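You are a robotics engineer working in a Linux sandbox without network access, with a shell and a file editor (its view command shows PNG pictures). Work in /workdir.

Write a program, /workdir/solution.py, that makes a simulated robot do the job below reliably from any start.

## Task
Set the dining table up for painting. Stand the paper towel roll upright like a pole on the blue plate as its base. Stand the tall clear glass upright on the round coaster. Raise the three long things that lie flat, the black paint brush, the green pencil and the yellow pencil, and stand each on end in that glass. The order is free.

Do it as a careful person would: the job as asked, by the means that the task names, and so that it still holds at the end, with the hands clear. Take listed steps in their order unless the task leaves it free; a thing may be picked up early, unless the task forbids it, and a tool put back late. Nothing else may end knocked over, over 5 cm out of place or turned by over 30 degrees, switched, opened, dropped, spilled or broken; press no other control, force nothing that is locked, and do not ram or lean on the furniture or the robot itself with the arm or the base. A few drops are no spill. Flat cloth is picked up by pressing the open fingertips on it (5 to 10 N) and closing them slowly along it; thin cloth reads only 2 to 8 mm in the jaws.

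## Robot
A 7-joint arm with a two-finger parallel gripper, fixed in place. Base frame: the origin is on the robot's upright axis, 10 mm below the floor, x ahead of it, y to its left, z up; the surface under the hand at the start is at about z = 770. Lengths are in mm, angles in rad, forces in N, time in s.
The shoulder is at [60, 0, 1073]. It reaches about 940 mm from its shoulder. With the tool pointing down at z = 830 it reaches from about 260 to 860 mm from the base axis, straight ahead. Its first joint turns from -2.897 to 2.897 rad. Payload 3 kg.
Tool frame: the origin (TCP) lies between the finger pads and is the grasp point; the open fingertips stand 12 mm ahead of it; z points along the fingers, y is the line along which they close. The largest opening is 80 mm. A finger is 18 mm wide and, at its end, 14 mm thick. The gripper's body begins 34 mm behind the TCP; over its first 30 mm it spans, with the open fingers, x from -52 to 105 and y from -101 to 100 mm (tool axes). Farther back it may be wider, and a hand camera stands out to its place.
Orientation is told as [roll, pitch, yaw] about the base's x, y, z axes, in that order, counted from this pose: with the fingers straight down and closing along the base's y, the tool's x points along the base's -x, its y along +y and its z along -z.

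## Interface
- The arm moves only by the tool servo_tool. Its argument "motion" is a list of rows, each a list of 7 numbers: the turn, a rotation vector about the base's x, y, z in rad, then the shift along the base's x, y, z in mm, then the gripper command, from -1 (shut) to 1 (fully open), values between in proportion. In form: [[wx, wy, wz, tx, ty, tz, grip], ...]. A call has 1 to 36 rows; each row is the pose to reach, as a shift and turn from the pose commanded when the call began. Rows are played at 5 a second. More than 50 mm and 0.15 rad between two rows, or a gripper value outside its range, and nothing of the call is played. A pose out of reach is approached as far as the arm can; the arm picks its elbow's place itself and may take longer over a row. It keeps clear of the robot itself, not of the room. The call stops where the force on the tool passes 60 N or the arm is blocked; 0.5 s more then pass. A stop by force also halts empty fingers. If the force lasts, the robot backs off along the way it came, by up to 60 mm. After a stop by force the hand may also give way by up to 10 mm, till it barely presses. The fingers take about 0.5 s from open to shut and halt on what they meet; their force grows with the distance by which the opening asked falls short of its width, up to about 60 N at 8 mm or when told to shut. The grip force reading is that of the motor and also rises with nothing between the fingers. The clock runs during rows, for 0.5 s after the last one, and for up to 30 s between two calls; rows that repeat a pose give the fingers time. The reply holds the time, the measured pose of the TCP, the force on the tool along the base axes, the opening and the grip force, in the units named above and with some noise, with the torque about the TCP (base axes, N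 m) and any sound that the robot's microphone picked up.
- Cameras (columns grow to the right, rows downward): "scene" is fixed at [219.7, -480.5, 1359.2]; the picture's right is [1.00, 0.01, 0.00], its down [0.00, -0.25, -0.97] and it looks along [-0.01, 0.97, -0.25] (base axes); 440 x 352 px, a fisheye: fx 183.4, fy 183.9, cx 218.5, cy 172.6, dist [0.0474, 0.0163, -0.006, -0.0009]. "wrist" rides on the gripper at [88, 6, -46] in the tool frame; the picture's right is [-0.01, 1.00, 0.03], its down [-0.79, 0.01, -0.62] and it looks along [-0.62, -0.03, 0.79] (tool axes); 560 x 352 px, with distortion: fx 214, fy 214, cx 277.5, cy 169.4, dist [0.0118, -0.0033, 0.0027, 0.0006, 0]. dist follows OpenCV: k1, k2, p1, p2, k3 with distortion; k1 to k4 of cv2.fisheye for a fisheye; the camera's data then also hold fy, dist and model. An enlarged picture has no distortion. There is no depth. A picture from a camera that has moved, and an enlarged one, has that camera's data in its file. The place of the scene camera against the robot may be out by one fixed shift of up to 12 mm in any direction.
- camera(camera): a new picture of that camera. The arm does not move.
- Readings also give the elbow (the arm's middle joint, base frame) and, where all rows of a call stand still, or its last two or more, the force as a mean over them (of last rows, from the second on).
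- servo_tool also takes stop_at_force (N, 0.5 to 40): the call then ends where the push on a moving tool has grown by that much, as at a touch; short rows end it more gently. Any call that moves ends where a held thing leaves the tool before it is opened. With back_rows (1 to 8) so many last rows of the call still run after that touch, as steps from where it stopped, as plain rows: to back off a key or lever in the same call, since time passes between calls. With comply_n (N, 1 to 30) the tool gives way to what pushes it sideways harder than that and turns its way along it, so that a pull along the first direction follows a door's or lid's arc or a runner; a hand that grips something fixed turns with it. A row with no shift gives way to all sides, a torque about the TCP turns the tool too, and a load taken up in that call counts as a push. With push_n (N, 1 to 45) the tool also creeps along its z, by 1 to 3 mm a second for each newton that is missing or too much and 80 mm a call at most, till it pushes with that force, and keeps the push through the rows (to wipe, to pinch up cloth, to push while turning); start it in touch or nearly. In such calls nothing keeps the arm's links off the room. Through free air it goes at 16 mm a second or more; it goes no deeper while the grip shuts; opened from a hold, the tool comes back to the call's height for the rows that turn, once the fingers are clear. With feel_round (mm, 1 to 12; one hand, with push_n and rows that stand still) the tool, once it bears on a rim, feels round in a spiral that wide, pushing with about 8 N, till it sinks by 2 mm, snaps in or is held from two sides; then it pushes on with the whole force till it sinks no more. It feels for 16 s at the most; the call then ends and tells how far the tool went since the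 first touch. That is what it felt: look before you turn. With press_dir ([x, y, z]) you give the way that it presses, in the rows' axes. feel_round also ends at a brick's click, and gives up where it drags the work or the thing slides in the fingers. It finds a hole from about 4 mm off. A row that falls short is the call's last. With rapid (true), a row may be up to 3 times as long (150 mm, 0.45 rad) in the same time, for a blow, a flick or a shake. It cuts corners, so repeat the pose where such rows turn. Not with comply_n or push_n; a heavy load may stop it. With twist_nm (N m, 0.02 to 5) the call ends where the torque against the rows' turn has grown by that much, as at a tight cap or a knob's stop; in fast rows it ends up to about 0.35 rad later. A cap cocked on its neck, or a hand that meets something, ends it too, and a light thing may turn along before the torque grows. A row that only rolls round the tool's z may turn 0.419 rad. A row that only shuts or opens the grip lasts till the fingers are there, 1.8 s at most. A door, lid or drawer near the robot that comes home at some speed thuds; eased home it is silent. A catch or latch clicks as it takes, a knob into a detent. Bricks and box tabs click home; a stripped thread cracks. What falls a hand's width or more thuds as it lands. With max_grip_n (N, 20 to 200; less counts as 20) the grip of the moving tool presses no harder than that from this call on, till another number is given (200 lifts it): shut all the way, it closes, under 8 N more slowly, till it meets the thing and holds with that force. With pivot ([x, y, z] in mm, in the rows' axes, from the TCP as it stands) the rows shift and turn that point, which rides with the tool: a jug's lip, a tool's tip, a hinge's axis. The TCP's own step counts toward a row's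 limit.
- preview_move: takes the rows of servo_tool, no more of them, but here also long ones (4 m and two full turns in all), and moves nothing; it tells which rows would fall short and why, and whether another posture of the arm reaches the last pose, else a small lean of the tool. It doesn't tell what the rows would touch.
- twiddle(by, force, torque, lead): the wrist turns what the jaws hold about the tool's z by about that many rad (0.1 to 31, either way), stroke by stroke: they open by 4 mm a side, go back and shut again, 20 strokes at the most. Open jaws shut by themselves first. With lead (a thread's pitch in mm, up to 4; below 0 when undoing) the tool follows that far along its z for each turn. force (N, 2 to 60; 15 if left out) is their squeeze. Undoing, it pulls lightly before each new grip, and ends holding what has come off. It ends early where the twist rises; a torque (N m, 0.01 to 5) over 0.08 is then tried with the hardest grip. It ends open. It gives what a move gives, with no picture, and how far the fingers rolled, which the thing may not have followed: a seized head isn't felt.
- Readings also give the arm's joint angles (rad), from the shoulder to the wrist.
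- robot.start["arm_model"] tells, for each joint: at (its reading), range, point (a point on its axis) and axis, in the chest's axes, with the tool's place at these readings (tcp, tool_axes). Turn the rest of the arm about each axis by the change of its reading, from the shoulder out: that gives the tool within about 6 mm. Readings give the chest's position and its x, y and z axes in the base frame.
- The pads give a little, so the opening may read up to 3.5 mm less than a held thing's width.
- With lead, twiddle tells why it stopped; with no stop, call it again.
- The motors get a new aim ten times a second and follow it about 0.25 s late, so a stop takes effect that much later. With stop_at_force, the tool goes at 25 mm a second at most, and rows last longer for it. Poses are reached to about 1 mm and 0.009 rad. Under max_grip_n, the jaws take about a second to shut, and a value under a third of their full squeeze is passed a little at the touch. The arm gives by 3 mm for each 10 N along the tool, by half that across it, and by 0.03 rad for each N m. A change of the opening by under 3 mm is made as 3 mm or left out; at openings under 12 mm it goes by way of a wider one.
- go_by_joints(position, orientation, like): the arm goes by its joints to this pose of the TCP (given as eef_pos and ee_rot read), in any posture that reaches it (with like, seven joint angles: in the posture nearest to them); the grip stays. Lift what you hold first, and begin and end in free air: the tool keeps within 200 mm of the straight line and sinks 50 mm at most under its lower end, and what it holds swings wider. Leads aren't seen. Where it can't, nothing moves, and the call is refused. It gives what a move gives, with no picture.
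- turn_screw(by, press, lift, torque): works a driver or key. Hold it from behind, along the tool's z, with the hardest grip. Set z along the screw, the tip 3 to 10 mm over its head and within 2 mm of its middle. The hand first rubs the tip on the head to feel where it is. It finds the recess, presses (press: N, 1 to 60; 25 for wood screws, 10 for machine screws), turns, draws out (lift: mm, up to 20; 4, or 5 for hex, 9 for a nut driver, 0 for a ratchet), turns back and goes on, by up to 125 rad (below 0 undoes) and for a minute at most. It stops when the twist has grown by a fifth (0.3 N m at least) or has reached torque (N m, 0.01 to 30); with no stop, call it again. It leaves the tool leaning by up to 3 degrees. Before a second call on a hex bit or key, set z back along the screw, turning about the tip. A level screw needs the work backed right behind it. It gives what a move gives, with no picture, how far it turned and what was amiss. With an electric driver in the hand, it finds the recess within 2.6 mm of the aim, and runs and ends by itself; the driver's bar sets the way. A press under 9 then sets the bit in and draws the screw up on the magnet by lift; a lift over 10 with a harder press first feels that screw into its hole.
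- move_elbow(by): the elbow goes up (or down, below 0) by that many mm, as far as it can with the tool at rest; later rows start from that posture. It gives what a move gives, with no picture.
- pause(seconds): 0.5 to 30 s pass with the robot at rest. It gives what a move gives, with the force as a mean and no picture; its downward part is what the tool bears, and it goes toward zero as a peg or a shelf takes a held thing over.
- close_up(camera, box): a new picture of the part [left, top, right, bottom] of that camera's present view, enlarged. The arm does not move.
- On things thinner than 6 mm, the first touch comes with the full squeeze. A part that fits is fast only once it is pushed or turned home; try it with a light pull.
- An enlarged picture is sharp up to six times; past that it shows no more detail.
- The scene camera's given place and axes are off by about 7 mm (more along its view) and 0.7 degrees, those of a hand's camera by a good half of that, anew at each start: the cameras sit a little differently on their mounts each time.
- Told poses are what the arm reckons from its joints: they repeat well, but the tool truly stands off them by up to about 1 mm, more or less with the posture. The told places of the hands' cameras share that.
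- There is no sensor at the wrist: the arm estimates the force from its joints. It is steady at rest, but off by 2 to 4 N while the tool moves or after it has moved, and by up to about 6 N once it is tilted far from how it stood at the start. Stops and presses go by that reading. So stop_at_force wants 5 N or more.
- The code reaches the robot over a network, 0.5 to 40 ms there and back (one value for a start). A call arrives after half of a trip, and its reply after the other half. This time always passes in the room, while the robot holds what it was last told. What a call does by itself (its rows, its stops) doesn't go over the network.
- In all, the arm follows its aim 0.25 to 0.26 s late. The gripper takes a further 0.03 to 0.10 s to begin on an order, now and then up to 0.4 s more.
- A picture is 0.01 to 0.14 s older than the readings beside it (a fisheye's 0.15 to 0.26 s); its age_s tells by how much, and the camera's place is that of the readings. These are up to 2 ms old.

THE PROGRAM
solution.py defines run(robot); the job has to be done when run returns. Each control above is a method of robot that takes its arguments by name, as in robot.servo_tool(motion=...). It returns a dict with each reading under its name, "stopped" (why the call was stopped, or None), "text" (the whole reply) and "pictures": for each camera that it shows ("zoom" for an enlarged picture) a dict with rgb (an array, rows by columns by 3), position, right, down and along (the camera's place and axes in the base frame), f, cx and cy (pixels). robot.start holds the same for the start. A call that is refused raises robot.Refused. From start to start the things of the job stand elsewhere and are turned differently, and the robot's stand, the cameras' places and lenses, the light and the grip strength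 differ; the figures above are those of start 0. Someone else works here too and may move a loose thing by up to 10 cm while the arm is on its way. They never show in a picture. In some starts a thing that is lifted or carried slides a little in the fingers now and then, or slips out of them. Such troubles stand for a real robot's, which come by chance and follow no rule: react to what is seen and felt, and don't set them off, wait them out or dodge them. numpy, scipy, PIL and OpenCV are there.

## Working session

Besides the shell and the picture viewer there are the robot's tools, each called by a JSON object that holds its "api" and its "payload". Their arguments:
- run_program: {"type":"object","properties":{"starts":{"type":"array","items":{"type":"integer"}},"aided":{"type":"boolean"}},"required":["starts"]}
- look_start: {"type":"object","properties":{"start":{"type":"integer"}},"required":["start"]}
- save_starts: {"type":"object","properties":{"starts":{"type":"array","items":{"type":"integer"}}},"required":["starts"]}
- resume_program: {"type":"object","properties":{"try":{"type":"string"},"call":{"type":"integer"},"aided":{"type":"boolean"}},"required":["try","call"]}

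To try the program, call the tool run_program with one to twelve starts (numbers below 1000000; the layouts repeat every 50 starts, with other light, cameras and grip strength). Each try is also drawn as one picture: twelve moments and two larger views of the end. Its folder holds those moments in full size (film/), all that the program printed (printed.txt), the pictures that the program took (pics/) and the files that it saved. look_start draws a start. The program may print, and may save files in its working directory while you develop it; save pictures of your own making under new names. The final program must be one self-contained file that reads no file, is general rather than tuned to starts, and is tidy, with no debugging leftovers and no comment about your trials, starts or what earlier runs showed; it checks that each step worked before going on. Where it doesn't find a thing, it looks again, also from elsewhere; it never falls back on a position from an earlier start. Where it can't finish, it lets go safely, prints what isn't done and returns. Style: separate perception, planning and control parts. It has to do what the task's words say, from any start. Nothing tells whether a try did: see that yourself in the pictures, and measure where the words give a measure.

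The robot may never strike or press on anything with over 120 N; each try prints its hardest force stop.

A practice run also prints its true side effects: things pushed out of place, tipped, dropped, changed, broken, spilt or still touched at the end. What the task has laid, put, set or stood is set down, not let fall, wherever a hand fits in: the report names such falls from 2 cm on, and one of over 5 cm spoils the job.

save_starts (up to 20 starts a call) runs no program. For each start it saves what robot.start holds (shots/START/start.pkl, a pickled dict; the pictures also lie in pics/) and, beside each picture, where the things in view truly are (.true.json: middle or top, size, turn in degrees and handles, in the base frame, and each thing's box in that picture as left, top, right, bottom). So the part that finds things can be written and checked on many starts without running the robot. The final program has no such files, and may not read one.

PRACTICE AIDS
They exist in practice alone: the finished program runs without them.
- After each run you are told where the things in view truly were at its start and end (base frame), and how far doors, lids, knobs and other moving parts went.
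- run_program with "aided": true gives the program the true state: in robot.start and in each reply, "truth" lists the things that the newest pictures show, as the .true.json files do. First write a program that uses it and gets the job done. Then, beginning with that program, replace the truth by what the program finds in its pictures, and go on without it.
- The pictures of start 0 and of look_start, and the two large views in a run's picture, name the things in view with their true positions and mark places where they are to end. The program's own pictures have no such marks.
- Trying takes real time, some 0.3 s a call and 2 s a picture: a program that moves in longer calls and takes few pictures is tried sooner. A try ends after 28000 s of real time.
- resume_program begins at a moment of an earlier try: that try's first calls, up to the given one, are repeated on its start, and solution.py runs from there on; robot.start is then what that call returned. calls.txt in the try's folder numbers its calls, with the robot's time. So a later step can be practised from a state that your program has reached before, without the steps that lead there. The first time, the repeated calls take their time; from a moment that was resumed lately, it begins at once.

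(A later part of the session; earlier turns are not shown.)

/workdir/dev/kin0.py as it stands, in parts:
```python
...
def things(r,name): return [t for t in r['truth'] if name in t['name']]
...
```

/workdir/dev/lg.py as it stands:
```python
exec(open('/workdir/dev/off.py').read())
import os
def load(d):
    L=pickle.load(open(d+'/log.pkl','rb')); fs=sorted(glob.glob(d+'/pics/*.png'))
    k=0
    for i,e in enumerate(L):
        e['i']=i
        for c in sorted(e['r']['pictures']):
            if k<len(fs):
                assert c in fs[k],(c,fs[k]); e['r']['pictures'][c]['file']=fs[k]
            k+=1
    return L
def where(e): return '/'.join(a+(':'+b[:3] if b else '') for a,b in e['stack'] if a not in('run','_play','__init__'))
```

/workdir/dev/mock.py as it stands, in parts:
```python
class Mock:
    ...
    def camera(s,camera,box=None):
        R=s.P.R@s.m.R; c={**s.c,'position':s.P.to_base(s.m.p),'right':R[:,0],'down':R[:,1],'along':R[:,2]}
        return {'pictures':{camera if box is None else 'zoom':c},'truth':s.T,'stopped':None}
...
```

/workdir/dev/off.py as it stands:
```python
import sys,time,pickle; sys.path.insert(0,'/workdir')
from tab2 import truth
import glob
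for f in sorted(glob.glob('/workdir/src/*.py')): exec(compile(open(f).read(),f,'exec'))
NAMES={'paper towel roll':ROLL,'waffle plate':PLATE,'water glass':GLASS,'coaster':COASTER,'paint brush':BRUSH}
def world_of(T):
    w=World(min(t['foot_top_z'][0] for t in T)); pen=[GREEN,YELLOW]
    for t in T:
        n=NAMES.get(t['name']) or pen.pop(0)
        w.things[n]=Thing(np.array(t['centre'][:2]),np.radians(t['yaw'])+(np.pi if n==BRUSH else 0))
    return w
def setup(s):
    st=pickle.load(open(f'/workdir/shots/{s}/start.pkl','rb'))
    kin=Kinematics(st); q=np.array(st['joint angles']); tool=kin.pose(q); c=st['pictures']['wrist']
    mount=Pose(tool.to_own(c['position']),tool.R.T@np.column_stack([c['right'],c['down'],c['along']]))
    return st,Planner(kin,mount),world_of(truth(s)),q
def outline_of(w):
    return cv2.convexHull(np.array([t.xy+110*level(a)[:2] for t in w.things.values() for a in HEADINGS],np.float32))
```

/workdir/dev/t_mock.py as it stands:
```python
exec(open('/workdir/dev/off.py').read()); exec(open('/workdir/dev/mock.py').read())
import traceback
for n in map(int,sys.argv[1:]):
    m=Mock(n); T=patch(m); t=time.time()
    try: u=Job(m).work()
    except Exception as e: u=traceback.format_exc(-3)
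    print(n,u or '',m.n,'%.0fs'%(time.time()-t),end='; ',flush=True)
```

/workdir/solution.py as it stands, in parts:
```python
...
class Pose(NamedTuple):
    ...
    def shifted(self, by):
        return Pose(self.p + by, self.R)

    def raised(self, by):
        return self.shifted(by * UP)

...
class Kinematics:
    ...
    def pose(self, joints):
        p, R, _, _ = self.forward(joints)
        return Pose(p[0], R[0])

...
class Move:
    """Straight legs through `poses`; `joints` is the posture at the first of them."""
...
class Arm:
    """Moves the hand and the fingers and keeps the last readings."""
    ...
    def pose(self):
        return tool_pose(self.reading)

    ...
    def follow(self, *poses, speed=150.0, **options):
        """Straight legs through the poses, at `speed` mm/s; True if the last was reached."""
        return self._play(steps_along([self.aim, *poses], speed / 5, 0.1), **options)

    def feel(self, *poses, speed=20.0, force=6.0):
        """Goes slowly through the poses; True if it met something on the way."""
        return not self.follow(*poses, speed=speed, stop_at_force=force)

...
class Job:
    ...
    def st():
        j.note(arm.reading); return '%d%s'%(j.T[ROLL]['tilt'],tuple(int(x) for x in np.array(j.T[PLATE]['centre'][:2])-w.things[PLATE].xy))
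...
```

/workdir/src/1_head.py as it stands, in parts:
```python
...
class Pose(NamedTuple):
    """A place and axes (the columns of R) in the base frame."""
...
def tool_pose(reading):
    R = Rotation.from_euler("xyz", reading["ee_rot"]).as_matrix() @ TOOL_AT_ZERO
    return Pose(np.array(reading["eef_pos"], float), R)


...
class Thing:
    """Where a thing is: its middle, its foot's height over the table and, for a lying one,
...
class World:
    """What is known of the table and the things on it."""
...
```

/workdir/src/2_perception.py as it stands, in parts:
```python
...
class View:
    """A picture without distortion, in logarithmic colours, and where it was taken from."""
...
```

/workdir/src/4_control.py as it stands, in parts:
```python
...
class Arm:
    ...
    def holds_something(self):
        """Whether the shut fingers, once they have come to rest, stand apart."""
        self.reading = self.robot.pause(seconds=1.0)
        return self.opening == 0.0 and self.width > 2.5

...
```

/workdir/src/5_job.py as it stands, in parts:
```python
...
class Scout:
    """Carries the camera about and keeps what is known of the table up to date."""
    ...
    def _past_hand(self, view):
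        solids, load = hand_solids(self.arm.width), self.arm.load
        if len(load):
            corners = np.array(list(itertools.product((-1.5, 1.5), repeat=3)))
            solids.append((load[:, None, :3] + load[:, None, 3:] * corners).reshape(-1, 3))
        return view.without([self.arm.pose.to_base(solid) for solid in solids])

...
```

```bash
cd /workdir && export OMP_NUM_THREADS=1 OPENBLAS_NUM_THREADS=1 && (python dev/t_mock.py $(seq 2 25) > /tmp/a.txt 2>&1 & python dev/t_mock.py $(seq 27 49) > /tmp/b.txt 2>&1; wait; cat /tmp/a.txt /tmp/b.txt)
cat > dev/rec.py <<'E'

# ---- development recorder ----
import pickle as _pickle, sys as _sys, time as _time
class _Rec:
    def __init__(s,robot):
        s._r=robot; s.start=robot.start; s.Refused=robot.Refused; s.log=[]; s._add('start',{},robot.start)
    def _add(s,name,kw,r):
        f=_sys._getframe(2); st=[]; w=None
        while f:
            if f.f_code.co_filename.endswith('solution.py'):
                st.append((f.f_code.co_name,f.f_locals.get('name') if isinstance(f.f_locals.get('name'),str) else None))
                if f.f_code.co_name=='work':
                    j=f.f_locals['self']; W=j.world
                    w=dict(table=W.table,things={n:(t.xy,t.heading,t.foot) for n,t in W.things.items()},standing=dict(W.standing),outline=W.outline,corr=tuple(j.scout.eyes.correction),load=j.arm.load,tilt=j.hold and j.hold.tilt)
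            f=f.f_back
        r={k:v for k,v in r.items() if k!='text'}
        r['pictures']={c:{a:b for a,b in p.items() if a!='rgb'} for c,p in r.get('pictures',{}).items()}
        s.log.append(dict(call=name,kw=kw,r=r,stack=st[::-1],world=w))
    def __getattr__(s,name):
        def f(**kw):
            try: r=getattr(s._r,name)(**kw)
            except s.Refused as e:
                print('REFUSED',name,e); raise
            s._add(name,kw,r); return r
        return f
def _fmt(x):
    if isinstance(x,Thing): return '(%.1f %.1f h%.0f f%.1f)'%(*x.xy,np.degrees(x.heading),x.foot)
    if isinstance(x,Move): return 'Move(c%.1f h%.0f t%.2f)'%(x.cost,np.degrees(x.heading),x.tilt)
    if isinstance(x,Pose): return str(np.round(x.p,1))
    if isinstance(x,tuple): return ' '.join(map(_fmt,x))
    if isinstance(x,np.ndarray): return str(np.round(x).astype(int).tolist()) if x.size<7 else ''
    if isinstance(x,(float,np.floating)): return '%.2f'%x
    return str(x)
_run=run
def run(robot):
    rec=_Rec(robot); t=_time.time(); out=open('dbg.txt','w'); G=globals()
    def traced(f,label,after=None):
        def g(*a,**k):
            r=f(*a,**k)
            if _sys._getframe(1).f_code.co_name!='<genexpr>':
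                out.write('%d %s %s<%s %s\n'%(len(rec.log)-1,label,' '.join(x for x in a if isinstance(x,str)),_sys._getframe(1).f_code.co_name,_fmt(after(*a) if after else r))); out.flush()
            return r
        return g
    for n in ('search','still_there','search_in_glass','calibrate','find_with_height'): G[n]=traced(G[n],n)
    G['print']=traced(print,'PRINT',lambda *a:str(a[-1]))
    Arm.touch_down=traced(Arm.touch_down,'touch'); Arm.grip=traced(Arm.grip,'grip',lambda s,f:s.width); Arm.travel=traced(Arm.travel,'travel')
    try: _run(rec)
    finally:
        _pickle.dump(rec.log,open('log.pkl','wb')); out.write('real %.0f s, cpu %.0f s\n'%(_time.time()-t,_time.process_time())); out.flush()
E
cat > dev/build.sh <<'E'
#!/bin/sh
cd /workdir && cat src/*.py > solution.py && if [ "$1" != final ]; then cat dev/rec.py >> solution.py; fi; python -c "import ast;ast.parse(open('solution.py').read())"; wc -l solution.py
E
chmod +x dev/build.sh; dev/build.sh
```

```text
2  118 7s; 3  121 6s; 4  122 6s; 5  147 8s; 6  133 6s; 7  115 7s; 8  122 8s; 9  122 7s; 10  136 8s; 11  124 8s; 12  132 9s; 13  117 6s; 14  124 7s; 15  119 7s; 16  117 7s; 17  114 7s; 18  123 7s; 19  122 7s; 20  120 6s; 21  125 7s; green pencil: it is out of the hand's reach
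green pencil: it is out of the hand's reach
green pencil: it is out of the hand's reach
green pencil: it is out of the hand's reach
22 ['green pencil'] 233 21s; 23  121 7s; 24  123 7s; 25  122 8s; 27  123 5s; 28  128 7s; 29  150 9s; 30  116 6s; 31  120 6s; 32  122 7s; 33  123 7s; 34  122 7s; 35  117 6s; 36 ['green pencil'] 227 16s; 37  125 7s; MOCK short [-0.34  1.02  0.1   0.67  0.68  1.89 -2.02]
38  122 6s; 39  125 6s; 40  126 8s; 41  120 8s; 42  121 8s; 43  117 7s; 44  120 11s; 45  124 7s; 46  120 7s; 47  112 8s; 48  121 7s; 49  138 9s; 1906 solution.py
```

{"api": "run_program", "payload": {"starts": [400,401,422,410]}}

```text
start 400: the program ran to its end; ended at 920 s after 1044 calls; force stops 0; side effects: water glass tipped; picture: runs/015_start400/film.png
truly, at the start (base frame, mm): paper towel roll middle [930.0, -127.0, 909.0], turned -68.0 degrees; waffle plate middle [463.0, -316.0, 782.0], turned 75.0 degrees; water glass middle [827.0, 341.0, 840.0], turned -133.0 degrees; coaster middle [672.0, -10.0, 773.0], turned -169.0 degrees; paint brush middle [405.0, -22.0, 778.0], turned -22.0 degrees; pencil middle [536.0, 393.0, 774.0], turned -68.0 degrees; pencil middle [413.0, 271.0, 774.0], turned 69.0 degrees
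truly, at the end (base frame, mm): paper towel roll middle [463.0, -316.0, 924.0], turned -119.0 degrees; waffle plate middle [463.0, -316.0, 782.0], turned 75.0 degrees; water glass middle [816.0, 221.0, 802.0], turned -164.0 degrees; coaster middle [672.0, -10.0, 773.0], turned -169.0 degrees; paint brush middle [808.0, -230.0, 778.0], turned 163.0 degrees; pencil middle [768.0, 135.0, 773.0], turned 11.0 degrees; pencil middle [691.0, 128.0, 774.0], turned -169.0 degrees
glass: the arm was stopped: stopped in row 5: the held thing left the tool; the commanded pose is now the measured one
glass: the glass was not seen clearly
glass: the glass was not seen clearly
glass: the glass was not seen clearly
glass: the glass was not seen clearly
glass: the glass was not seen clearly
green pencil: the glass was not seen clearly
REFUSED go_by_joints it found no way there; nothing moved
green pencil: the glass was not seen clearly
green pencil: the glass was not seen clearly
green pencil: the glass was not seen clearly
yellow pencil: the glass was not seen clearly
REFUSED go_by_joints it found no way there; nothing moved
REFUSED go_by_joints it found no way there; nothing moved
yellow pencil: the arm was stopped: the held thing left the tool; the commanded pose is now the measured one
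yellow pencil: the glass was not seen clearly
yellow pencil: the arm was stopped: stopped in row 4: the held thing left the tool; the commanded pose is now the measured one
brush: the glass was not seen clearly
REFUSED go_by_joints it found no way there; nothing moved
REFUSED go_by_joints it found no way there; nothing moved
brush: the arm has no free way
glass: the glass was not seen clearly
Not in place: glass, green pencil, yellow pencil, brush

start 401: the program ran to its end; ended at 773 s after 831 calls; force stops 0; side effects: none; picture: runs/015_start401/film.png
truly, at the start (base frame, mm): paper towel roll middle [793.0, -125.0, 893.0], turned -97.0 degrees; waffle plate middle [777.0, -346.0, 766.0], turned -79.0 degrees; water glass middle [783.0, 8.0, 824.0], turned -53.0 degrees; coaster middle [596.0, -65.0, 757.0], turned -162.0 degrees; paint brush middle [418.0, -259.0, 762.0], turned 116.0 degrees; pencil middle [757.0, 209.0, 757.0], turned -151.0 degrees; pencil middle [491.0, 182.0, 757.0], turned 3.0 degrees
truly, at the end (base frame, mm): paper towel roll middle [776.0, -346.0, 907.0], turned -99.0 degrees; waffle plate middle [777.0, -345.0, 766.0], turned -79.0 degrees; water glass middle [596.0, -65.0, 831.0], turned -53.0 degrees; coaster middle [596.0, -65.0, 757.0], turned -162.0 degrees; paint brush middle [598.0, -67.0, 879.0], turned 88.0 degrees; pencil middle [779.0, 304.0, 757.0], turned -157.0 degrees; pencil middle [658.0, -501.0, 757.0], turned 140.0 degrees
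glass: no grasp brings it onto its base
glass: the glass was not seen clearly
glass: the glass was not seen clearly
glass: the glass was not seen clearly
glass: the glass was not seen clearly
glass: the coaster was not seen clearly
green pencil: the glass was not seen clearly
green pencil: the fingers stand 0 mm apart
green pencil: the glass was not seen clearly
the arm was stopped: the held thing left the tool; the commanded pose is now the measured one
green pencil: the glass was not seen clearly
yellow pencil: the glass was not seen clearly
glass: the coaster was not seen clearly
Not in place: glass, green pencil

start 422: the program ran to its end; ended at 1190 s after 1222 calls; force stops 0; side effects: none; picture: runs/015_start422/film.png
truly, at the start (base frame, mm): paper towel roll middle [860.0, 296.0, 892.0], turned 21.0 degrees; waffle plate middle [620.0, -186.0, 765.0], turned -74.0 degrees; water glass middle [669.0, 338.0, 823.0], turned -3.0 degrees; coaster middle [632.0, 122.0, 756.0], turned -123.0 degrees; paint brush middle [459.0, -218.0, 761.0], turned -103.0 degrees; pencil middle [723.0, 483.0, 757.0], turned 141.0 degrees; pencil middle [471.0, 211.0, 757.0], turned -81.0 degrees
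truly, at the end (base frame, mm): paper towel roll middle [620.0, -189.0, 905.0], turned -164.0 degrees; waffle plate middle [620.0, -189.0, 765.0], turned -73.0 degrees; water glass middle [633.0, 120.0, 830.0], turned 3.0 degrees; coaster middle [632.0, 122.0, 756.0], turned -123.0 degrees; paint brush middle [637.0, 112.0, 877.0], turned -51.0 degrees; pencil middle [605.0, 374.0, 757.0], turned -145.0 degrees; pencil middle [586.0, 288.0, 757.0], turned -151.0 degrees
towel roll: the towel roll is no longer where it was
towel roll: it does not bear where it should
towel roll: it does not bear where it should
towel roll: it does not bear where it should
glass: the coaster was not found
glass: the coaster was not found
glass: the coaster was not seen clearly
glass: the glass was not seen clearly
green pencil: the glass was not seen clearly
the arm was stopped: the held thing left the tool; the commanded pose is now the measured one
green pencil: the glass was not seen clearly
green pencil: the glass was not seen clearly
green pencil: the glass was not seen clearly
yellow pencil: the glass was not seen clearly
REFUSED go_by_joints it found no way there; nothing moved
yellow pencil: the glass was not seen clearly
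REFUSED go_by_joints it found no way there; nothing moved
yellow pencil: the glass was not seen clearly
REFUSED go_by_joints it found no way there; nothing moved
yellow pencil: the glass was not seen clearly
REFUSED go_by_joints it found no way there; nothing moved
Not in place: glass, green pencil

start 410: the program ran to its end; ended at 654 s after 612 calls; force stops 0; side effects: none; picture: runs/015_start410/film.png
truly, at the start (base frame, mm): paper towel roll middle [863.0, -55.0, 907.0], turned -80.0 degrees; waffle plate middle [621.0, -251.0, 781.0], turned -86.0 degrees; water glass middle [851.0, 242.0, 838.0], turned 60.0 degrees; coaster middle [548.0, -44.0, 771.0], turned -155.0 degrees; paint brush middle [356.0, -118.0, 776.0], turned 91.0 degrees; pencil middle [644.0, 460.0, 772.0], turned 122.0 degrees; pencil middle [404.0, 277.0, 772.0], turned 119.0 degrees
truly, at the end (base frame, mm): paper towel roll middle [621.0, -251.0, 920.0], turned -118.0 degrees; waffle plate middle [621.0, -251.0, 781.0], turned -86.0 degrees; water glass middle [545.0, -43.0, 845.0], turned 1.0 degrees; coaster middle [548.0, -44.0, 771.0], turned -155.0 degrees; paint brush middle [556.0, -40.0, 893.0], turned 21.0 degrees; pencil middle [565.0, -42.0, 869.0], turned -3.0 degrees; pencil middle [542.0, -55.0, 865.0], turned -54.0 degrees
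glass: the coaster was not seen clearly
glass: the coaster was not seen clearly
glass: the coaster was not seen clearly
glass: the coaster was not seen clearly
glass: the coaster was not seen clearly
green pencil: the arm was stopped: the held thing left the tool; the commanded pose is now the measured one
glass: the coaster was not found
Not in place: glass, green pencil
```

```bash
cd /workdir; for s in 400 401 422 410; do echo "== $s"; grep -v "travel\|^[0-9]* calib" runs/015_start$s/dbg.txt | head -$([ $s = 422 ] && echo 78 || echo 40) | sed 's/search //; s/towel //; s/<find_near//; s/<find_on_table/:T/; s/ h0 f/ f/' | tr '\n' ';'; tail -1 runs/015_start$s/dbg.txt; done
```

```text
== 400
43 roll 0.65 (931.0 -128.0 f0.0);43 glass:T 0.90 (828.0 341.8 f0.0);45 glass 0.92 (827.7 340.4 f0.0);45 plate:T 0.81 (464.1 -315.8 f0.0);45 coaster:T 0.81 (672.7 -10.2 f0.0);45 green pencil:T 0.91 (535.6 393.9 h112 f0.0);45 yellow pencil:T 0.87 (414.0 273.0 h70 f0.0);45 brush:T 0.79 (406.1 -22.2 h158 f0.0);49 touch <_felt_table 4.12;52 plate 0.87 (462.9 -315.9 f0.0);54 roll 0.62 (930.0 -127.4 f0.0);57 roll 0.79 (929.4 -126.1 f0.0);57 still_there roll<confirm True;58 touch <_take_column None;59 grip <_take_column 52.70;64 touch <_set_column 4.16;71 plate 0.89 (463.0 -315.9 f0.0);73 roll 0.61 (834.8 -89.8 f0.0);76 roll 0.70 (835.3 -89.1 f0.0);76 still_there roll<confirm True;77 touch <_take_column None;78 grip <_take_column 52.40;81 plate<base_has_moved 0.93 (463.8 -315.1 f0.0);84 touch <_set_column 1.75;90 plate 0.91 (463.5 -314.8 f0.0);92 roll 0.62 (462.7 -316.0 f14.0);94 coaster 0.71 (672.0 -10.5 f0.0);96 glass 0.94 (827.3 340.4 f0.0);98 glass 0.92 (827.5 340.7 f0.0);98 still_there glass<confirm True;99 touch <_take_column None;100 glass 0.76 (827.7 340.8 f0.0);100 still_there glass<confirm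 True;101 grip <_take_column 70.40;103 PRINT glass: the arm was stopped: stopped in row 5: the held thing left the tool; the commanded pose is now the measured one<_carefully glass: the arm was stopped: stopped in row 5: the held thing left the tool; the commanded pose is now the measured one;108 coaster 0.77 (671.8 -10.6 f0.0);110 glass 0.21 (751.5 357.0 f0.0);114 glass 0.31 (726.5 404.5 f0.0);116 glass 0.24 (844.1 338.1 f0.0);120 glass 0.33 (704.0 115.2 f0.0);real 1680 s, cpu 71 s
== 401
47 roll 0.63 (792.1 -124.7 f0.0);47 glass:T 0.82 (782.5 7.8 f0.0);50 glass 0.93 (782.7 8.5 f0.0);50 plate:T 0.76 (776.6 -345.7 f0.0);50 coaster:T 0.71 (594.9 -64.8 f0.0);50 green pencil:T 0.91 (756.5 208.9 h29 f0.0);50 yellow pencil:T 0.91 (492.3 181.6 h3 f0.0);50 brush:T 0.80 (417.5 -259.1 h296 f0.0);52 touch <_felt_table -0.59;57 plate 0.92 (776.5 -345.5 f0.0);59 roll 0.62 (792.6 -125.3 f0.0);63 roll 0.74 (792.9 -122.1 f0.0);63 still_there roll<confirm True;64 touch <_take_column None;65 grip <_take_column 53.00;68 plate<base_has_moved 0.93 (777.6 -345.7 f0.0);69 touch <_set_column 0.13;76 plate 0.91 (777.4 -344.8 f0.0);78 roll 0.60 (774.9 -346.0 f14.0);80 coaster 0.85 (596.0 -63.8 f0.0);82 glass 0.94 (782.9 8.4 f0.0);84 glass 0.93 (782.8 8.6 f0.0);84 still_there glass<confirm True;85 touch <_take_column None;86 glass 0.79 (783.1 8.5 f0.0);86 still_there glass<confirm True;87 grip <_take_column 71.00;90 coaster<base_has_moved 0.70 (595.8 -63.9 f0.0);91 touch <_set_column -0.12;96 coaster 0.24 (588.1 -73.7 f0.0);100 coaster 0.35 (594.7 -76.6 f0.0);102 coaster 0.33 (491.4 -41.6 f0.0);106 coaster 0.39 (480.5 -40.9 f0.0);108 coaster 0.26 (599.2 -52.0 f0.0);112 coaster 0.36 (635.6 -76.8 f0.0);117 coaster:T 0.43 (741.5 -298.3 f0.0);122 coaster:T 0.46 (604.8 -69.2 f0.0);127 coaster:T 0.50 (806.2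 -306.7 f0.0);129 coaster 0.48 (825.4 -343.8 f0.0);131 coaster 0.48 (825.2 -344.2 f0.0);real 1121 s, cpu 64 s
== 422
46 roll 0.59 (859.8 295.4 f0.0);46 glass:T 0.82 (668.5 336.3 f0.0);48 glass 0.92 (668.5 337.0 f0.0);48 plate:T 0.78 (620.1 -187.0 f0.0);48 coaster:T 0.71 (631.8 121.0 f0.0);48 green pencil:T 0.88 (721.9 480.7 h141 f0.0);48 yellow pencil:T 0.92 (471.3 208.2 h99 f0.0);48 brush:T 0.74 (458.4 -219.8 h77 f0.0);50 touch <_felt_table -0.98;54 plate 0.86 (620.5 -186.5 f0.0);56 roll 0.52 (860.0 295.2 f0.0);59 roll 0.10 (841.9 327.2 f0.0);59 still_there roll<confirm False;59 PRINT roll: the towel roll is no longer where it was<_carefully towel roll: the towel roll is no longer where it was;64 plate 0.87 (620.1 -186.6 f0.0);66 roll 0.55 (889.5 201.4 f0.0);68 roll 0.54 (890.0 201.6 f0.0);71 roll 0.80 (888.9 202.4 f0.0);71 still_there roll<confirm True;72 touch <_take_column None;73 grip <_take_column 54.70;76 plate<base_has_moved 0.00 (569.1 -164.6 f0.0);79 touch <_set_column 6.60;79 PRINT roll: it does not bear where it should<_set_column towel roll: it does not bear where it should;84 touch <_set_column 3.30;91 plate 0.88 (620.3 -186.6 f0.0);93 roll 0.59 (821.1 150.6 f0.0);96 roll 0.74 (820.7 151.8 f0.0);96 still_there roll<confirm True;97 touch <_take_column None;98 grip <_take_column 55.60;101 plate<base_has_moved 0.43 (621.4 -186.5 f0.0);104 touch <_set_column 11.59;104 PRINT roll: it does not bear where it should<_set_column towel roll: it does not bear where it should;109 touch <_set_column 12.29;116 plate 0.86 (620.0 -186.8 f0.0);118 roll 0.61 (817.9 138.3 f0.0);121 roll 0.71 (817.3 138.6 f0.0);121 still_there roll<confirm True;122 touch <_take_column None;123 grip <_take_column 54.30;126 plate<base_has_moved 0.89 (620.5 -186.0 f0.0);129 touch <_set_column 9.49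;129 PRINT roll: it does not bear where it should<_set_column towel roll: it does not bear where it should;134 touch <_set_column 5.29;141 plate 0.87 (619.8 -186.7 f0.0);143 roll 0.59 (821.9 149.5 f0.0);146 coaster 0.76 (631.5 122.0 f0.0);148 glass 0.93 (668.6 336.8 f0.0);150 glass 0.90 (668.6 337.3 f0.0);150 still_there glass<confirm True;151 touch <_take_column None;152 glass 0.67 (668.6 337.2 f0.0);152 still_there glass<confirm True;153 grip <_take_column 69.90;156 coaster<base_has_moved 0.72 (631.6 122.1 f0.0);157 touch <_set_column 0.13;163 coaster 0.30 (621.5 116.3 f0.0);167 coaster 0.35 (630.3 -66.5 f0.0);169 coaster 0.26 (621.5 116.9 f0.0);173 coaster 0.36 (620.7 119.5 f0.0);175 coaster 0.29 (620.7 121.9 f0.0);179 coaster 0.37 (624.9 131.6 f0.0);184 coaster:T 0.43 (624.0 -459.5 f0.0);189 coaster:T 0.45 (954.2 87.0 f0.0);194 coaster:T 0.45 (954.2 87.0 f0.0);199 coaster:T 0.45 (954.2 87.0 f0.0);204 coaster:T 0.45 (954.2 87.0 f0.0);209 coaster:T 0.32 (1130.8 -591.3 f0.0);214 coaster:T 0.32 (1130.8 -591.3 f0.0);221 coaster:T 0.32 (1130.8 -591.3 f0.0);221 PRINT glass<attempt the coaster was not found;223 plate 0.86 (619.8 -186.6 f0.0);225 roll 0.65 (822.0 149.1 f0.0);228 coaster 0.27 (621.7 116.1 f0.0);232 coaster 0.35 (629.2 -66.8 f0.0);234 coaster 0.26 (621.4 116.6 f0.0);238 coaster 0.35 (620.7 119.6 f0.0);real 1907 s, cpu 90 s
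== 410
43 roll 0.72 (863.1 -55.3 f0.0);43 glass:T 0.89 (850.3 241.6 f0.0);45 glass 0.95 (850.5 241.8 f0.0);45 plate:T 0.74 (621.4 -251.3 f0.0);45 coaster:T 0.83 (547.8 -45.0 f0.0);45 green pencil:T 0.90 (643.6 460.0 h122 f0.0);45 yellow pencil:T 0.90 (403.7 277.8 h119 f0.0);45 brush:T 0.75 (356.2 -118.1 h271 f0.0);49 touch <_felt_table -0.17;52 brush 0.80 (356.7 -116.9 h271 f0.0);55 still_there brush<confirm True;56 touch <_fingers_to_table 0.47;58 grip <_take_stick 25.10;61 touch <_lay_stick 0.87;67 brush 0.88 (438.4 -390.6 h314 f0.0);69 plate 0.83 (621.9 -250.8 f0.0);72 roll 0.75 (863.1 -54.9 f0.0);75 roll 0.88 (862.9 -54.9 f0.0);75 still_there roll<confirm True;76 touch <_take_column None;77 grip <_take_column 54.80;80 plate<base_has_moved 0.92 (622.1 -249.9 f0.0);81 touch <_set_column 0.43;87 plate 0.77 (621.7 -249.8 f0.0);89 roll 0.82 (620.5 -250.8 f14.0);92 coaster 0.76 (548.0 -44.7 f0.0);94 glass 0.95 (850.3 241.9 f0.0);96 glass 0.93 (850.4 242.3 f0.0);96 still_there glass<confirm True;97 touch <_take_column None;98 glass 0.68 (850.6 241.5 f0.0);98 still_there glass<confirm True;99 grip <_take_column 71.00;102 coaster<base_has_moved 0.55 (547.2 -44.0 f0.0);103 touch <_set_column 0.07;108 coaster 0.29 (538.3 -38.9 f0.0);112 coaster 0.41 (602.6 -199.4 f0.0);114 coaster 0.27 (619.5 -118.7 f0.0);118 coaster 0.33 (651.3 -215.5 f0.0);120 coaster 0.26 (481.4 -56.9 f0.0);real 1057 s, cpu 54 s
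```

```bash
cd /workdir && cat > dev/show.py <<'E'
exec(open('/workdir/dev/lg.py').read())
L=load(sys.argv[1]); a,b=int(sys.argv[2]),int(sys.argv[3]); names=sys.argv[4:]
for e in L[a:b+1]:
    r=e['r']; o=[e['i'],where(e)[-34:]]
    if 'eef_pos' in r and e['call']!='close_up': o+=['t%.1f'%r['clock'],np.round(r['eef_pos']),'F',np.round(r['contact_force'],1),'w',r['gripper_width'],(r['stopped'] or '')[11:32]]
    if 'zoom' in r['pictures']: o.append(os.path.basename(r['pictures']['zoom'].get('file','?')))
    for t in r.get('truth',[]):
        if any(n in t['name'] for n in names): o+=[t['name'][:7],[int(x) for x in t['centre']],t['tilt'],int(t['foot_top_z'][0])]
    print(*o)
E
python dev/show.py runs/015_start400 101 110; ls runs/015_start400/pics | wc -l; ls runs/015_start400/pics | sed -n '1,10p;$p' | tr '\n' ' '; python dev/show.py runs/015_start422 72 84;  python dev/show.py runs/015_start422 97 109; grep travel runs/015_start422/dbg.txt | grep approach | head -4
```

```text
101 column:gla/_take_column:gla/g/grip t140.1 [827. 340. 892.] F [-0.9  1.2 -1. ] w 70.4 
102 :gla/_carry_column:gla/move/follow t141.7 [827. 340. 935.] F [ 0.9 -0.3 -6.4] w 70.4 
103 :gla/_carry_column:gla/move/follow t143.8 [794. 265. 934.] F [ 1.9  0.7 -4. ] w 8.0 row 5: the held thing
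104 ttempt/recover:gla/holds_something t145.3 [794. 264. 935.] F [ 1.6  0.7 -3. ] w 0.0 
105 tempt/recover:gla/_withdraw/follow t146.8 [794. 264. 995.] F [ 1.4 -1.5 -3.1] w 0.0 
106 empt/recover:gla/_withdraw/open_to t148.1 [794. 264. 995.] F [ 1.5 -1.3 -2.7] w 79.6 
107 coa/look_at:coa/g/travel/_swing_to t150.6 [ 653.   33. 1027.] F [ 1.2 -1.7 -1.9] w 79.6 
108 coa/view_of:coa/aimed_at/_close_up 1008_zoom.png
109 gla/look_at:gla/g/travel/_swing_to t152.4 [ 746.  278. 1039.] F [-0.3 -0.4 -1.8] w 79.6 
110 gla/view_of:gla/aimed_at/_close_up 1009_zoom.png
1258
000_scene.json 000_scene.png 000_wrist.json 000_wrist.png 002_zoom.json 002_zoom.png 003_zoom.json 003_zoom.png 004_zoom.json 004_zoom.png 999_zoom.png 72 _take_column:tow/g/touch_down/feel t89.5 [ 866.  160. 1021.] F [-1.2  0.6  2.9] w 76.0 
73 column:tow/_take_column:tow/g/grip t91.1 [ 865.  160. 1022.] F [-2.1  1.4  2.1] w 54.7 
74 :tow/_carry_column:tow/move/follow t92.8 [ 866.  159. 1063.] F [-1.2  0.3 -5.8] w 52.4 
75 :tow/_carry_column:tow/move/follow t98.0 [ 573. -174. 1064.] F [ 1.6 -0.7 -5.8] w 51.9 
76 tow/view_of:pla/aimed_at/_close_up 089_zoom.png
77 /_set_column:tow/g/touch_down/feel t100.1 [ 572. -174. 1043.] F [-0.4  0.6 -3.3] w 51.9 row 7: the force on t
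78 set_column:tow/g/touch_down/follow t100.8 [ 573. -174. 1045.] F [-0.8  2.2 -4.4] w 51.9 
79 /_set_column:tow/g/touch_down/feel t102.3 [ 574. -174. 1042.] F [ 1.4  1.4 -4.1] w 51.9 row 5: the force on t
80 :tow/_carry_column:tow/move/follow t103.5 [ 573. -174. 1063.] F [ 0.   1.  -6.6] w 51.9 
81 :tow/_carry_column:tow/move/follow t108.0 [ 777.  142. 1063.] F [-1.   0.7 -4.1] w 51.9 
82 /_set_column:tow/g/touch_down/feel t111.1 [ 777.  142. 1024.] F [-1.5 -0.4 -3.3] w 51.8 row 13: the force on 
83 set_column:tow/g/touch_down/follow t111.9 [ 777.  142. 1026.] F [-0.9  0.  -5.6] w 51.7 
84 /_set_column:tow/g/touch_down/feel t113.4 [ 778.  142. 1024.] F [-2.  -1.1 -3.1] w 51.7 row 5: the force on t
97 _take_column:tow/g/touch_down/feel t130.7 [ 779.  126. 1017.] F [-1.2  0.6  2.3] w 75.6 
98 column:tow/_take_column:tow/g/grip t132.3 [ 779.  126. 1017.] F [-1.5 -1.9  2.5] w 55.6 
99 :tow/_carry_column:tow/move/follow t133.9 [ 779.  126. 1060.] F [ 0.4 -1.8 -6.6] w 52.5 
100 :tow/_carry_column:tow/move/follow t138.8 [ 574. -174. 1060.] F [ 0.8 -0.6 -5.8] w 52.2 
101 tow/view_of:pla/aimed_at/_close_up 1005_zoom.png
102 /_set_column:tow/g/touch_down/feel t140.6 [ 574. -174. 1043.] F [ 0.8  0.7 -3.4] w 52.1 row 6: the force on t
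103 set_column:tow/g/touch_down/follow t141.3 [ 574. -174. 1045.] F [ 0.2  0.9 -4.6] w 52.1 
104 /_set_column:tow/g/touch_down/feel t142.8 [ 573. -174. 1043.] F [ 0.6 -0.1 -5.3] w 52.1 row 5: the force on t
105 :tow/_carry_column:tow/move/follow t143.8 [ 573. -174. 1060.] F [ 0.8 -0.5 -6.4] w 52.1 
106 :tow/_carry_column:tow/move/follow t148.3 [ 777.  167. 1060.] F [-0.8 -1.1 -5.6] w 51.9 
107 /_set_column:tow/g/touch_down/feel t150.8 [ 776.  167. 1030.] F [-0.3 -1.4 -4.2] w 51.9 row 10: the force on 
108 set_column:tow/g/touch_down/follow t151.7 [ 777.  167. 1032.] F [-0.8  0.2 -6.6] w 51.9 
109 /_set_column:tow/g/touch_down/feel t153.1 [ 778.  168. 1030.] F [-0.1 -0.8 -4.7] w 51.9 row 4: the force on t
58 travel <_approach Move(c2.5 h330 t0.42)
70 travel <_approach Move(c2.5 h330 t0.42)
95 travel <_approach Move(c1.5 h300 t0.15)
120 travel <_approach Move(c1.5 h300 t0.15)
```

```bash
cd /workdir && export OMP_NUM_THREADS=1 OPENBLAS_NUM_THREADS=1 && cat mont.py && sed -i "s|fs=sorted(glob.glob(d+'/pics/\*.png'))|fs=sorted(glob.glob(d+'/pics/*.png'),key=lambda f:(int(os.path.basename(f).split('_')[0]),f))|; s|not in('run','_play','__init__')|not in('run','_play','__init__','g','work','attempt','achieve','_carefully','aimed_at','_close_up','<listcomp>','<genexpr>')|" dev/lg.py && cat > dev/uv.py <<'E'
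exec(open('/workdir/dev/lg.py').read())
from mont import mont
cv2.setNumThreads(1)
def world_at(e):
    w=e['world']; return World(w['table'],{n:Thing(*t) for n,t in w['things'].items()},dict(w['standing']),w['outline'])
def view_at(L,i):
    e=L[i]; p=dict(e['r']['pictures']['zoom']); bgr=cv2.imread(p['file']); p['rgb']=bgr[...,::-1]; v=View(p,Pose(*e['world']['corr'])); v.bgr=bgr
    r=next(x['r'] for x in L[i::-1] if x['call']!='close_up')
    class A: width=r['gripper_width']; load=e['world']['load']; pose=tool_pose(r)
    return Scout(A,None,None,None)._past_hand(v)
def zooms(L,*keys): return [e['i'] for e in L if e['call']=='close_up' and 'file' in e['r']['pictures']['zoom'] and all(k in where(e) for k in keys)]
def sheet(ims,cols,f,size=(380,340)):
    o=[]
    for im,t in ims:
        k=min(size[0]/im.shape[1],size[1]/im.shape[0]); r=cv2.resize(im,None,fx=k,fy=k,interpolation=cv2.INTER_AREA); c=np.zeros((size[1],size[0],3),np.uint8); c[:r.shape[0],:r.shape[1]]=r[:size[1],:size[0]]
        cv2.putText(c,t,(4,16),0,.5,(0,0,0),3); cv2.putText(c,t,(4,16),0,.5,(255,255,255),1); o.append(c)
    o+=[0*o[0]]*(-len(o)%cols); cv2.imwrite(f,np.vstack([np.hstack(o[i:i+cols]) for i in range(0,len(o),cols)]))
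E
cat > /tmp/z.py <<'E'
exec(open('/workdir/dev/uv.py').read())
L=load('runs/015_start422'); ims=[(view_at(L,i).bgr,'422:%d'%i) for i in (56,71,76,101,126)]
ims+=[(view_at(L,i).bgr,'422:%d'%i) for i in (163,175)]
L=load('runs/015_start401'); ims+=[(view_at(L,i).bgr,'401:%d'%i) for i in (96,102,108)]
L=load('runs/015_start410'); ims+=[(view_at(L,i).bgr,'410:%d'%i) for i in (108,114,120)]
L=load('runs/015_start400'); ims+=[(view_at(L,i).bgr,'400:%d'%i) for i in (100,110)]
sheet(ims,5,'v/z.png')
E
python /tmp/z.py
```

```text
import sys,cv2,numpy as np
def mont(ims,cols,out,scale=1):
    h=max(i.shape[0] for i in ims);w=max(i.shape[1] for i in ims)
    rows=(len(ims)+cols-1)//cols
    M=np.zeros((rows*h,cols*w,3),np.uint8)
    for k,i in enumerate(ims):
        if i.ndim==2:i=cv2.cvtColor(i,cv2.COLOR_GRAY2BGR)
        M[k//cols*h:k//cols*h+i.shape[0],k%cols*w:k%cols*w+i.shape[1]]=i
    if scale!=1:M=cv2.resize(M,None,fx=scale,fy=scale,interpolation=cv2.INTER_AREA if scale<1 else cv2.INTER_CUBIC)
    cv2.imwrite(out,M)
if __name__=='__main__':
    mont([cv2.imread(p) for p in sys.argv[4:]],int(sys.argv[2]),sys.argv[1],float(sys.argv[3]))
```

View /workdir/v/z.png

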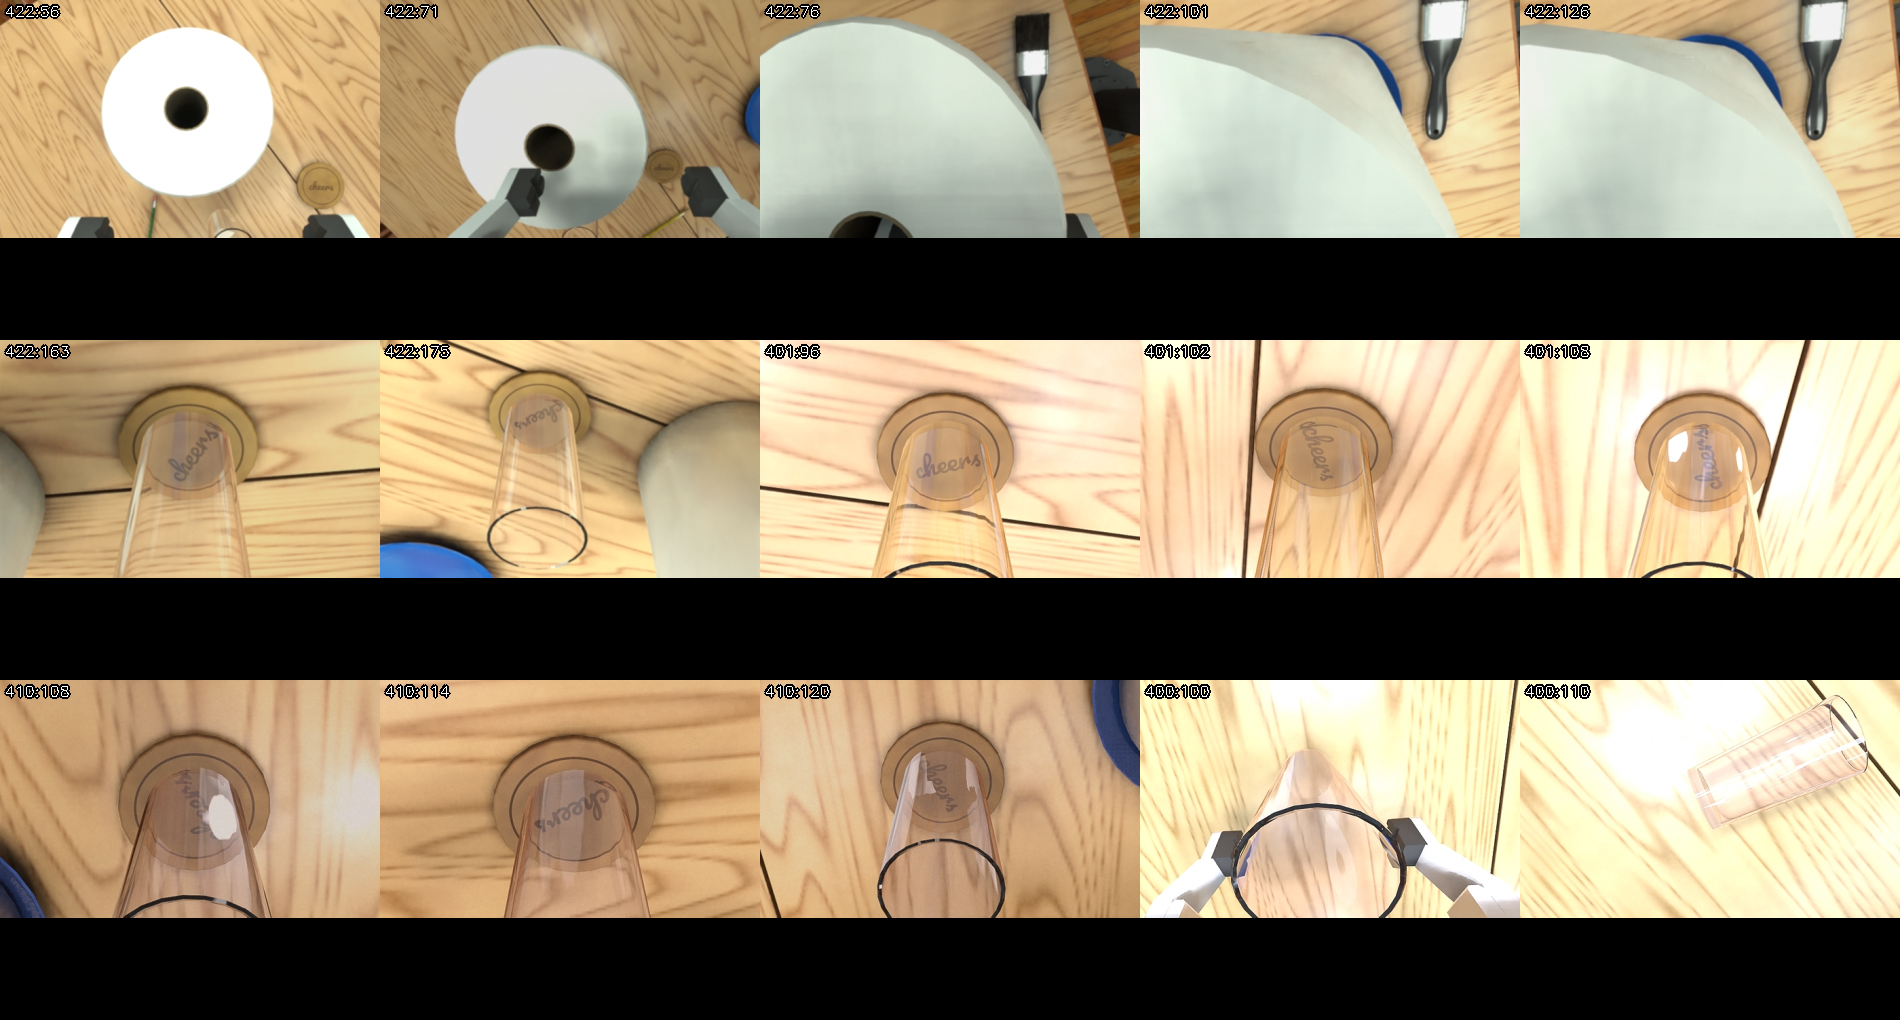

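```bash
cd /workdir && sed -n 98,106p runs/015_start400/calls.txt | cut -c1-150; cat > dev/e6.py <<'E'

def run(robot):
    arm=Arm(robot,None); arm.opening=0.0
    def st():
        t=[t for t in arm.reading.get('truth',[]) if 'glass' in t['name']]
        print('t%.1f'%arm.reading['clock'],np.round(arm.pose.p),arm.width,(arm.reading['stopped'] or '')[11:40],t and (t[0]['centre'],t[0]['tilt']))
    robot.camera(camera='wrist')
    arm.follow(arm.aim.raised(15),speed=50); st()
    d=np.array([-33,-75,0])/82.
    for k in range(12):
        ok=arm.follow(arm.aim.shifted(24*d),speed=60); st()
        if not ok or arm.width<65: break
    arm.holds_something(); st(); arm.follow(arm.aim.raised(60),speed=60); st()
E
cat src/[1-4]*.py dev/e6.py > solution.py
```

```text
98 135.1 s close_up
99 138.6 s servo_tool
100 138.6 s close_up
101 140.1 s servo_tool
102 141.7 s servo_tool
103 143.8 s servo_tool
104 145.3 s pause
105 146.8 s servo_tool
106 148.1 s servo_tool
```

{"api": "resume_program", "payload": {"try": "015_start400", "call": 101, "aided": true}}

```text
start 400: the program ran to its end; ended at 155 s after 16 calls; force stops 0; side effects: water glass is still touched; picture: runs/016_start400/film.png
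truly, at the start (base frame, mm): paper towel roll middle [930.0, -127.0, 909.0], turned -68.0 degrees; waffle plate middle [463.0, -316.0, 782.0], turned 75.0 degrees; water glass middle [827.0, 341.0, 840.0], turned -133.0 degrees; coaster middle [672.0, -10.0, 773.0], turned -169.0 degrees; paint brush middle [405.0, -22.0, 778.0], turned -22.0 degrees; pencil middle [536.0, 393.0, 774.0], turned -68.0 degrees; pencil middle [413.0, 271.0, 774.0], turned 69.0 degrees
truly, at the end (base frame, mm): paper towel roll middle [463.0, -316.0, 924.0], turned -119.0 degrees; waffle plate middle [463.0, -316.0, 782.0], turned 75.0 degrees; water glass middle [711.0, 77.0, 898.0], turned -137.0 degrees; coaster middle [672.0, -10.0, 773.0], turned -169.0 degrees; paint brush middle [405.0, -22.0, 778.0], turned -22.0 degrees; pencil middle [536.0, 393.0, 774.0], turned -68.0 degrees; pencil middle [413.0, 271.0, 774.0], turned 69.0 degrees
t141.1 [827. 340. 907.] 70.4  ([828.0, 341.0, 855.0], 0)
t142.0 [818. 318. 906.] 70.4  ([818.0, 319.0, 854.0], 0)
t143.1 [808. 297. 909.] 70.4  ([809.0, 297.0, 840.0], 0)
t144.0 [797. 274. 909.] 70.4  ([798.0, 275.0, 840.0], 0)
t144.9 [788. 252. 909.] 70.4  ([789.0, 253.0, 840.0], 0)
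t145.8 [778. 230. 909.] 70.4  ([779.0, 231.0, 840.0], 0)
t146.7 [769. 208. 909.] 70.4  ([770.0, 209.0, 840.0], 0)
t147.6 [759. 186. 909.] 70.4  ([760.0, 187.0, 840.0], 0)
t148.5 [749. 165. 909.] 70.4  ([750.0, 165.0, 840.0], 0)
t149.4 [740. 143. 909.] 70.4  ([740.0, 144.0, 840.0], 0)
t150.3 [730. 121. 909.] 70.4  ([731.0, 122.0, 840.0], 0)
t151.3 [720.  98. 909.] 70.4  ([721.0, 99.0, 840.0], 0)
t152.2 [710.  76. 909.] 70.2  ([711.0, 77.0, 840.0], 0)
t153.7 [710.  76. 909.] 70.2  ([711.0, 77.0, 840.0], 0)
t155.2 [710.  76. 967.] 70.2  ([711.0, 77.0, 898.0], 0)
```

```bash
cd /workdir && cat > dev/e6.py <<'E'

def run(robot):
    arm=Arm(robot,None); arm.opening=0.0
    def st():
        t=[t for t in arm.reading.get('truth',[]) if 'glass' in t['name']]
        print('t%.1f'%arm.reading['clock'],np.round(arm.pose.p,1),arm.reading['contact_force'],arm.width,(arm.reading['stopped'] or '')[11:40],t and (t[0]['centre'],t[0]['tilt']))
    robot.camera(camera='wrist')
    arm.follow(arm.aim.raised(11),speed=50); st()
    d=np.array([-33,-75,0])/82.
    for k in range(3):
        g=arm.aim.shifted(90*d); met=arm.feel(g,g,force=6.0); st()
        if met: break
    for k in range(3): arm.follow(arm.aim.raised(11*(k==0)),speed=60); st()
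E
cat src/[1-4]*.py dev/e6.py > solution.py
```

```text
(no output)
```

{"api": "resume_program", "payload": {"try": "015_start400", "call": 101, "aided": true}}

```text
start 400: the program ran to its end; ended at 156 s after 8 calls; force stops 0; side effects: water glass is still touched; picture: runs/017_start400/film.png
truly, at the start (base frame, mm): paper towel roll middle [930.0, -127.0, 909.0], turned -68.0 degrees; waffle plate middle [463.0, -316.0, 782.0], turned 75.0 degrees; water glass middle [827.0, 341.0, 840.0], turned -133.0 degrees; coaster middle [672.0, -10.0, 773.0], turned -169.0 degrees; paint brush middle [405.0, -22.0, 778.0], turned -22.0 degrees; pencil middle [536.0, 393.0, 774.0], turned -68.0 degrees; pencil middle [413.0, 271.0, 774.0], turned 69.0 degrees
truly, at the end (base frame, mm): paper towel roll middle [463.0, -316.0, 924.0], turned -119.0 degrees; waffle plate middle [463.0, -316.0, 782.0], turned 75.0 degrees; water glass middle [720.0, 94.0, 862.0], turned -133.0 degrees; coaster middle [672.0, -10.0, 773.0], turned -169.0 degrees; paint brush middle [405.0, -22.0, 778.0], turned -22.0 degrees; pencil middle [536.0, 393.0, 774.0], turned -68.0 degrees; pencil middle [413.0, 271.0, 774.0], turned 69.0 degrees
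t141.1 [827.4 340.5 903.7] [0.0, 0.7, -4.5] 70.4  ([828.0, 341.0, 851.0], 0)
t145.4 [791.2 258.8 903.3] [2.5, 1.6, -5.1] 70.4  ([792.0, 260.0, 851.0], 0)
t149.7 [755.1 175.7 903.1] [2.3, 0.6, -4.6] 70.4  ([756.0, 176.0, 851.0], 0)
t154.0 [718.5  93.4 903. ] [-0.3, 0.6, -5.8] 70.4  ([720.0, 94.0, 851.0], 0)
t154.7 [718.5  93.5 913.8] [0.8, 0.2, -6.9] 70.4  ([719.0, 94.0, 861.0], 0)
t155.4 [718.6  93.6 914.3] [1.6, -0.2, -6.9] 70.4  ([720.0, 94.0, 862.0], 0)
t156.1 [718.6  93.5 914.3] [1.6, -0.2, -6.7] 70.4  ([720.0, 94.0, 862.0], 0)
```

```bash
cd /workdir && sed -i 's/raised(11)/raised(15)/; s/raised(11\*/raised(15*/' dev/e6.py && cat src/[1-4]*.py dev/e6.py > solution.py
```

```text
(no output)
```

{"api": "resume_program", "payload": {"try": "015_start400", "call": 101, "aided": true}}

```text
start 400: the program ran to its end; ended at 156 s after 8 calls; force stops 0; side effects: water glass is still touched; picture: runs/018_start400/film.png
truly, at the start (base frame, mm): paper towel roll middle [930.0, -127.0, 909.0], turned -68.0 degrees; waffle plate middle [463.0, -316.0, 782.0], turned 75.0 degrees; water glass middle [827.0, 341.0, 840.0], turned -133.0 degrees; coaster middle [672.0, -10.0, 773.0], turned -169.0 degrees; paint brush middle [405.0, -22.0, 778.0], turned -22.0 degrees; pencil middle [536.0, 393.0, 774.0], turned -68.0 degrees; pencil middle [413.0, 271.0, 774.0], turned 69.0 degrees
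truly, at the end (base frame, mm): paper towel roll middle [463.0, -316.0, 924.0], turned -119.0 degrees; waffle plate middle [463.0, -316.0, 782.0], turned 75.0 degrees; water glass middle [720.0, 95.0, 869.0], turned -133.0 degrees; coaster middle [672.0, -10.0, 773.0], turned -169.0 degrees; paint brush middle [405.0, -22.0, 778.0], turned -22.0 degrees; pencil middle [536.0, 393.0, 774.0], turned -68.0 degrees; pencil middle [413.0, 271.0, 774.0], turned 69.0 degrees
t141.1 [827.3 340.5 907.6] [0.3, 0.2, -5.5] 70.4  ([828.0, 341.0, 855.0], 0)
t145.4 [791.5 258.  907.6] [2.1, 1.7, -5.4] 70.4  ([792.0, 259.0, 855.0], 0)
t149.7 [755.3 176.1 906.8] [2.6, 0.6, -5.0] 70.4  ([756.0, 177.0, 854.0], 0)
t154.0 [718.9  93.7 907.5] [-0.6, 0.2, -5.9] 70.4  ([720.0, 95.0, 855.0], 0)
t154.9 [718.9  93.8 922. ] [1.2, -1.0, -5.9] 70.4  ([720.0, 95.0, 869.0], 0)
t155.6 [718.9  93.8 921.7] [1.2, -0.9, -5.7] 70.4  ([720.0, 95.0, 869.0], 0)
t156.3 [718.9  93.8 921.7] [1.2, -1.0, -6.0] 70.4  ([720.0, 95.0, 869.0], 0)
```

```bash
cd /workdir && cat > dev/e6.py <<'E'

def run(robot):
    arm=Arm(robot,None); arm.opening=0.0
    def st():
        t=[t for t in arm.reading.get('truth',[]) if 'glass' in t['name']]
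        print('t%.1f'%arm.reading['clock'],np.round(arm.pose.p,1),arm.reading['contact_force'],arm.width,(arm.reading['stopped'] or '')[11:40],t and (t[0]['centre'],t[0]['tilt']))
    robot.camera(camera='wrist')
    arm.follow(arm.aim.raised(4),speed=50); st()
    d=np.array([-33,-75,0])/82.
    g=arm.aim.shifted(150*d).raised(-10); met=arm.feel(g,g,force=6.0); st()
    arm.holds_something(); st()
E
cat src/[1-4]*.py dev/e6.py > solution.py
```

```text
(no output)
```

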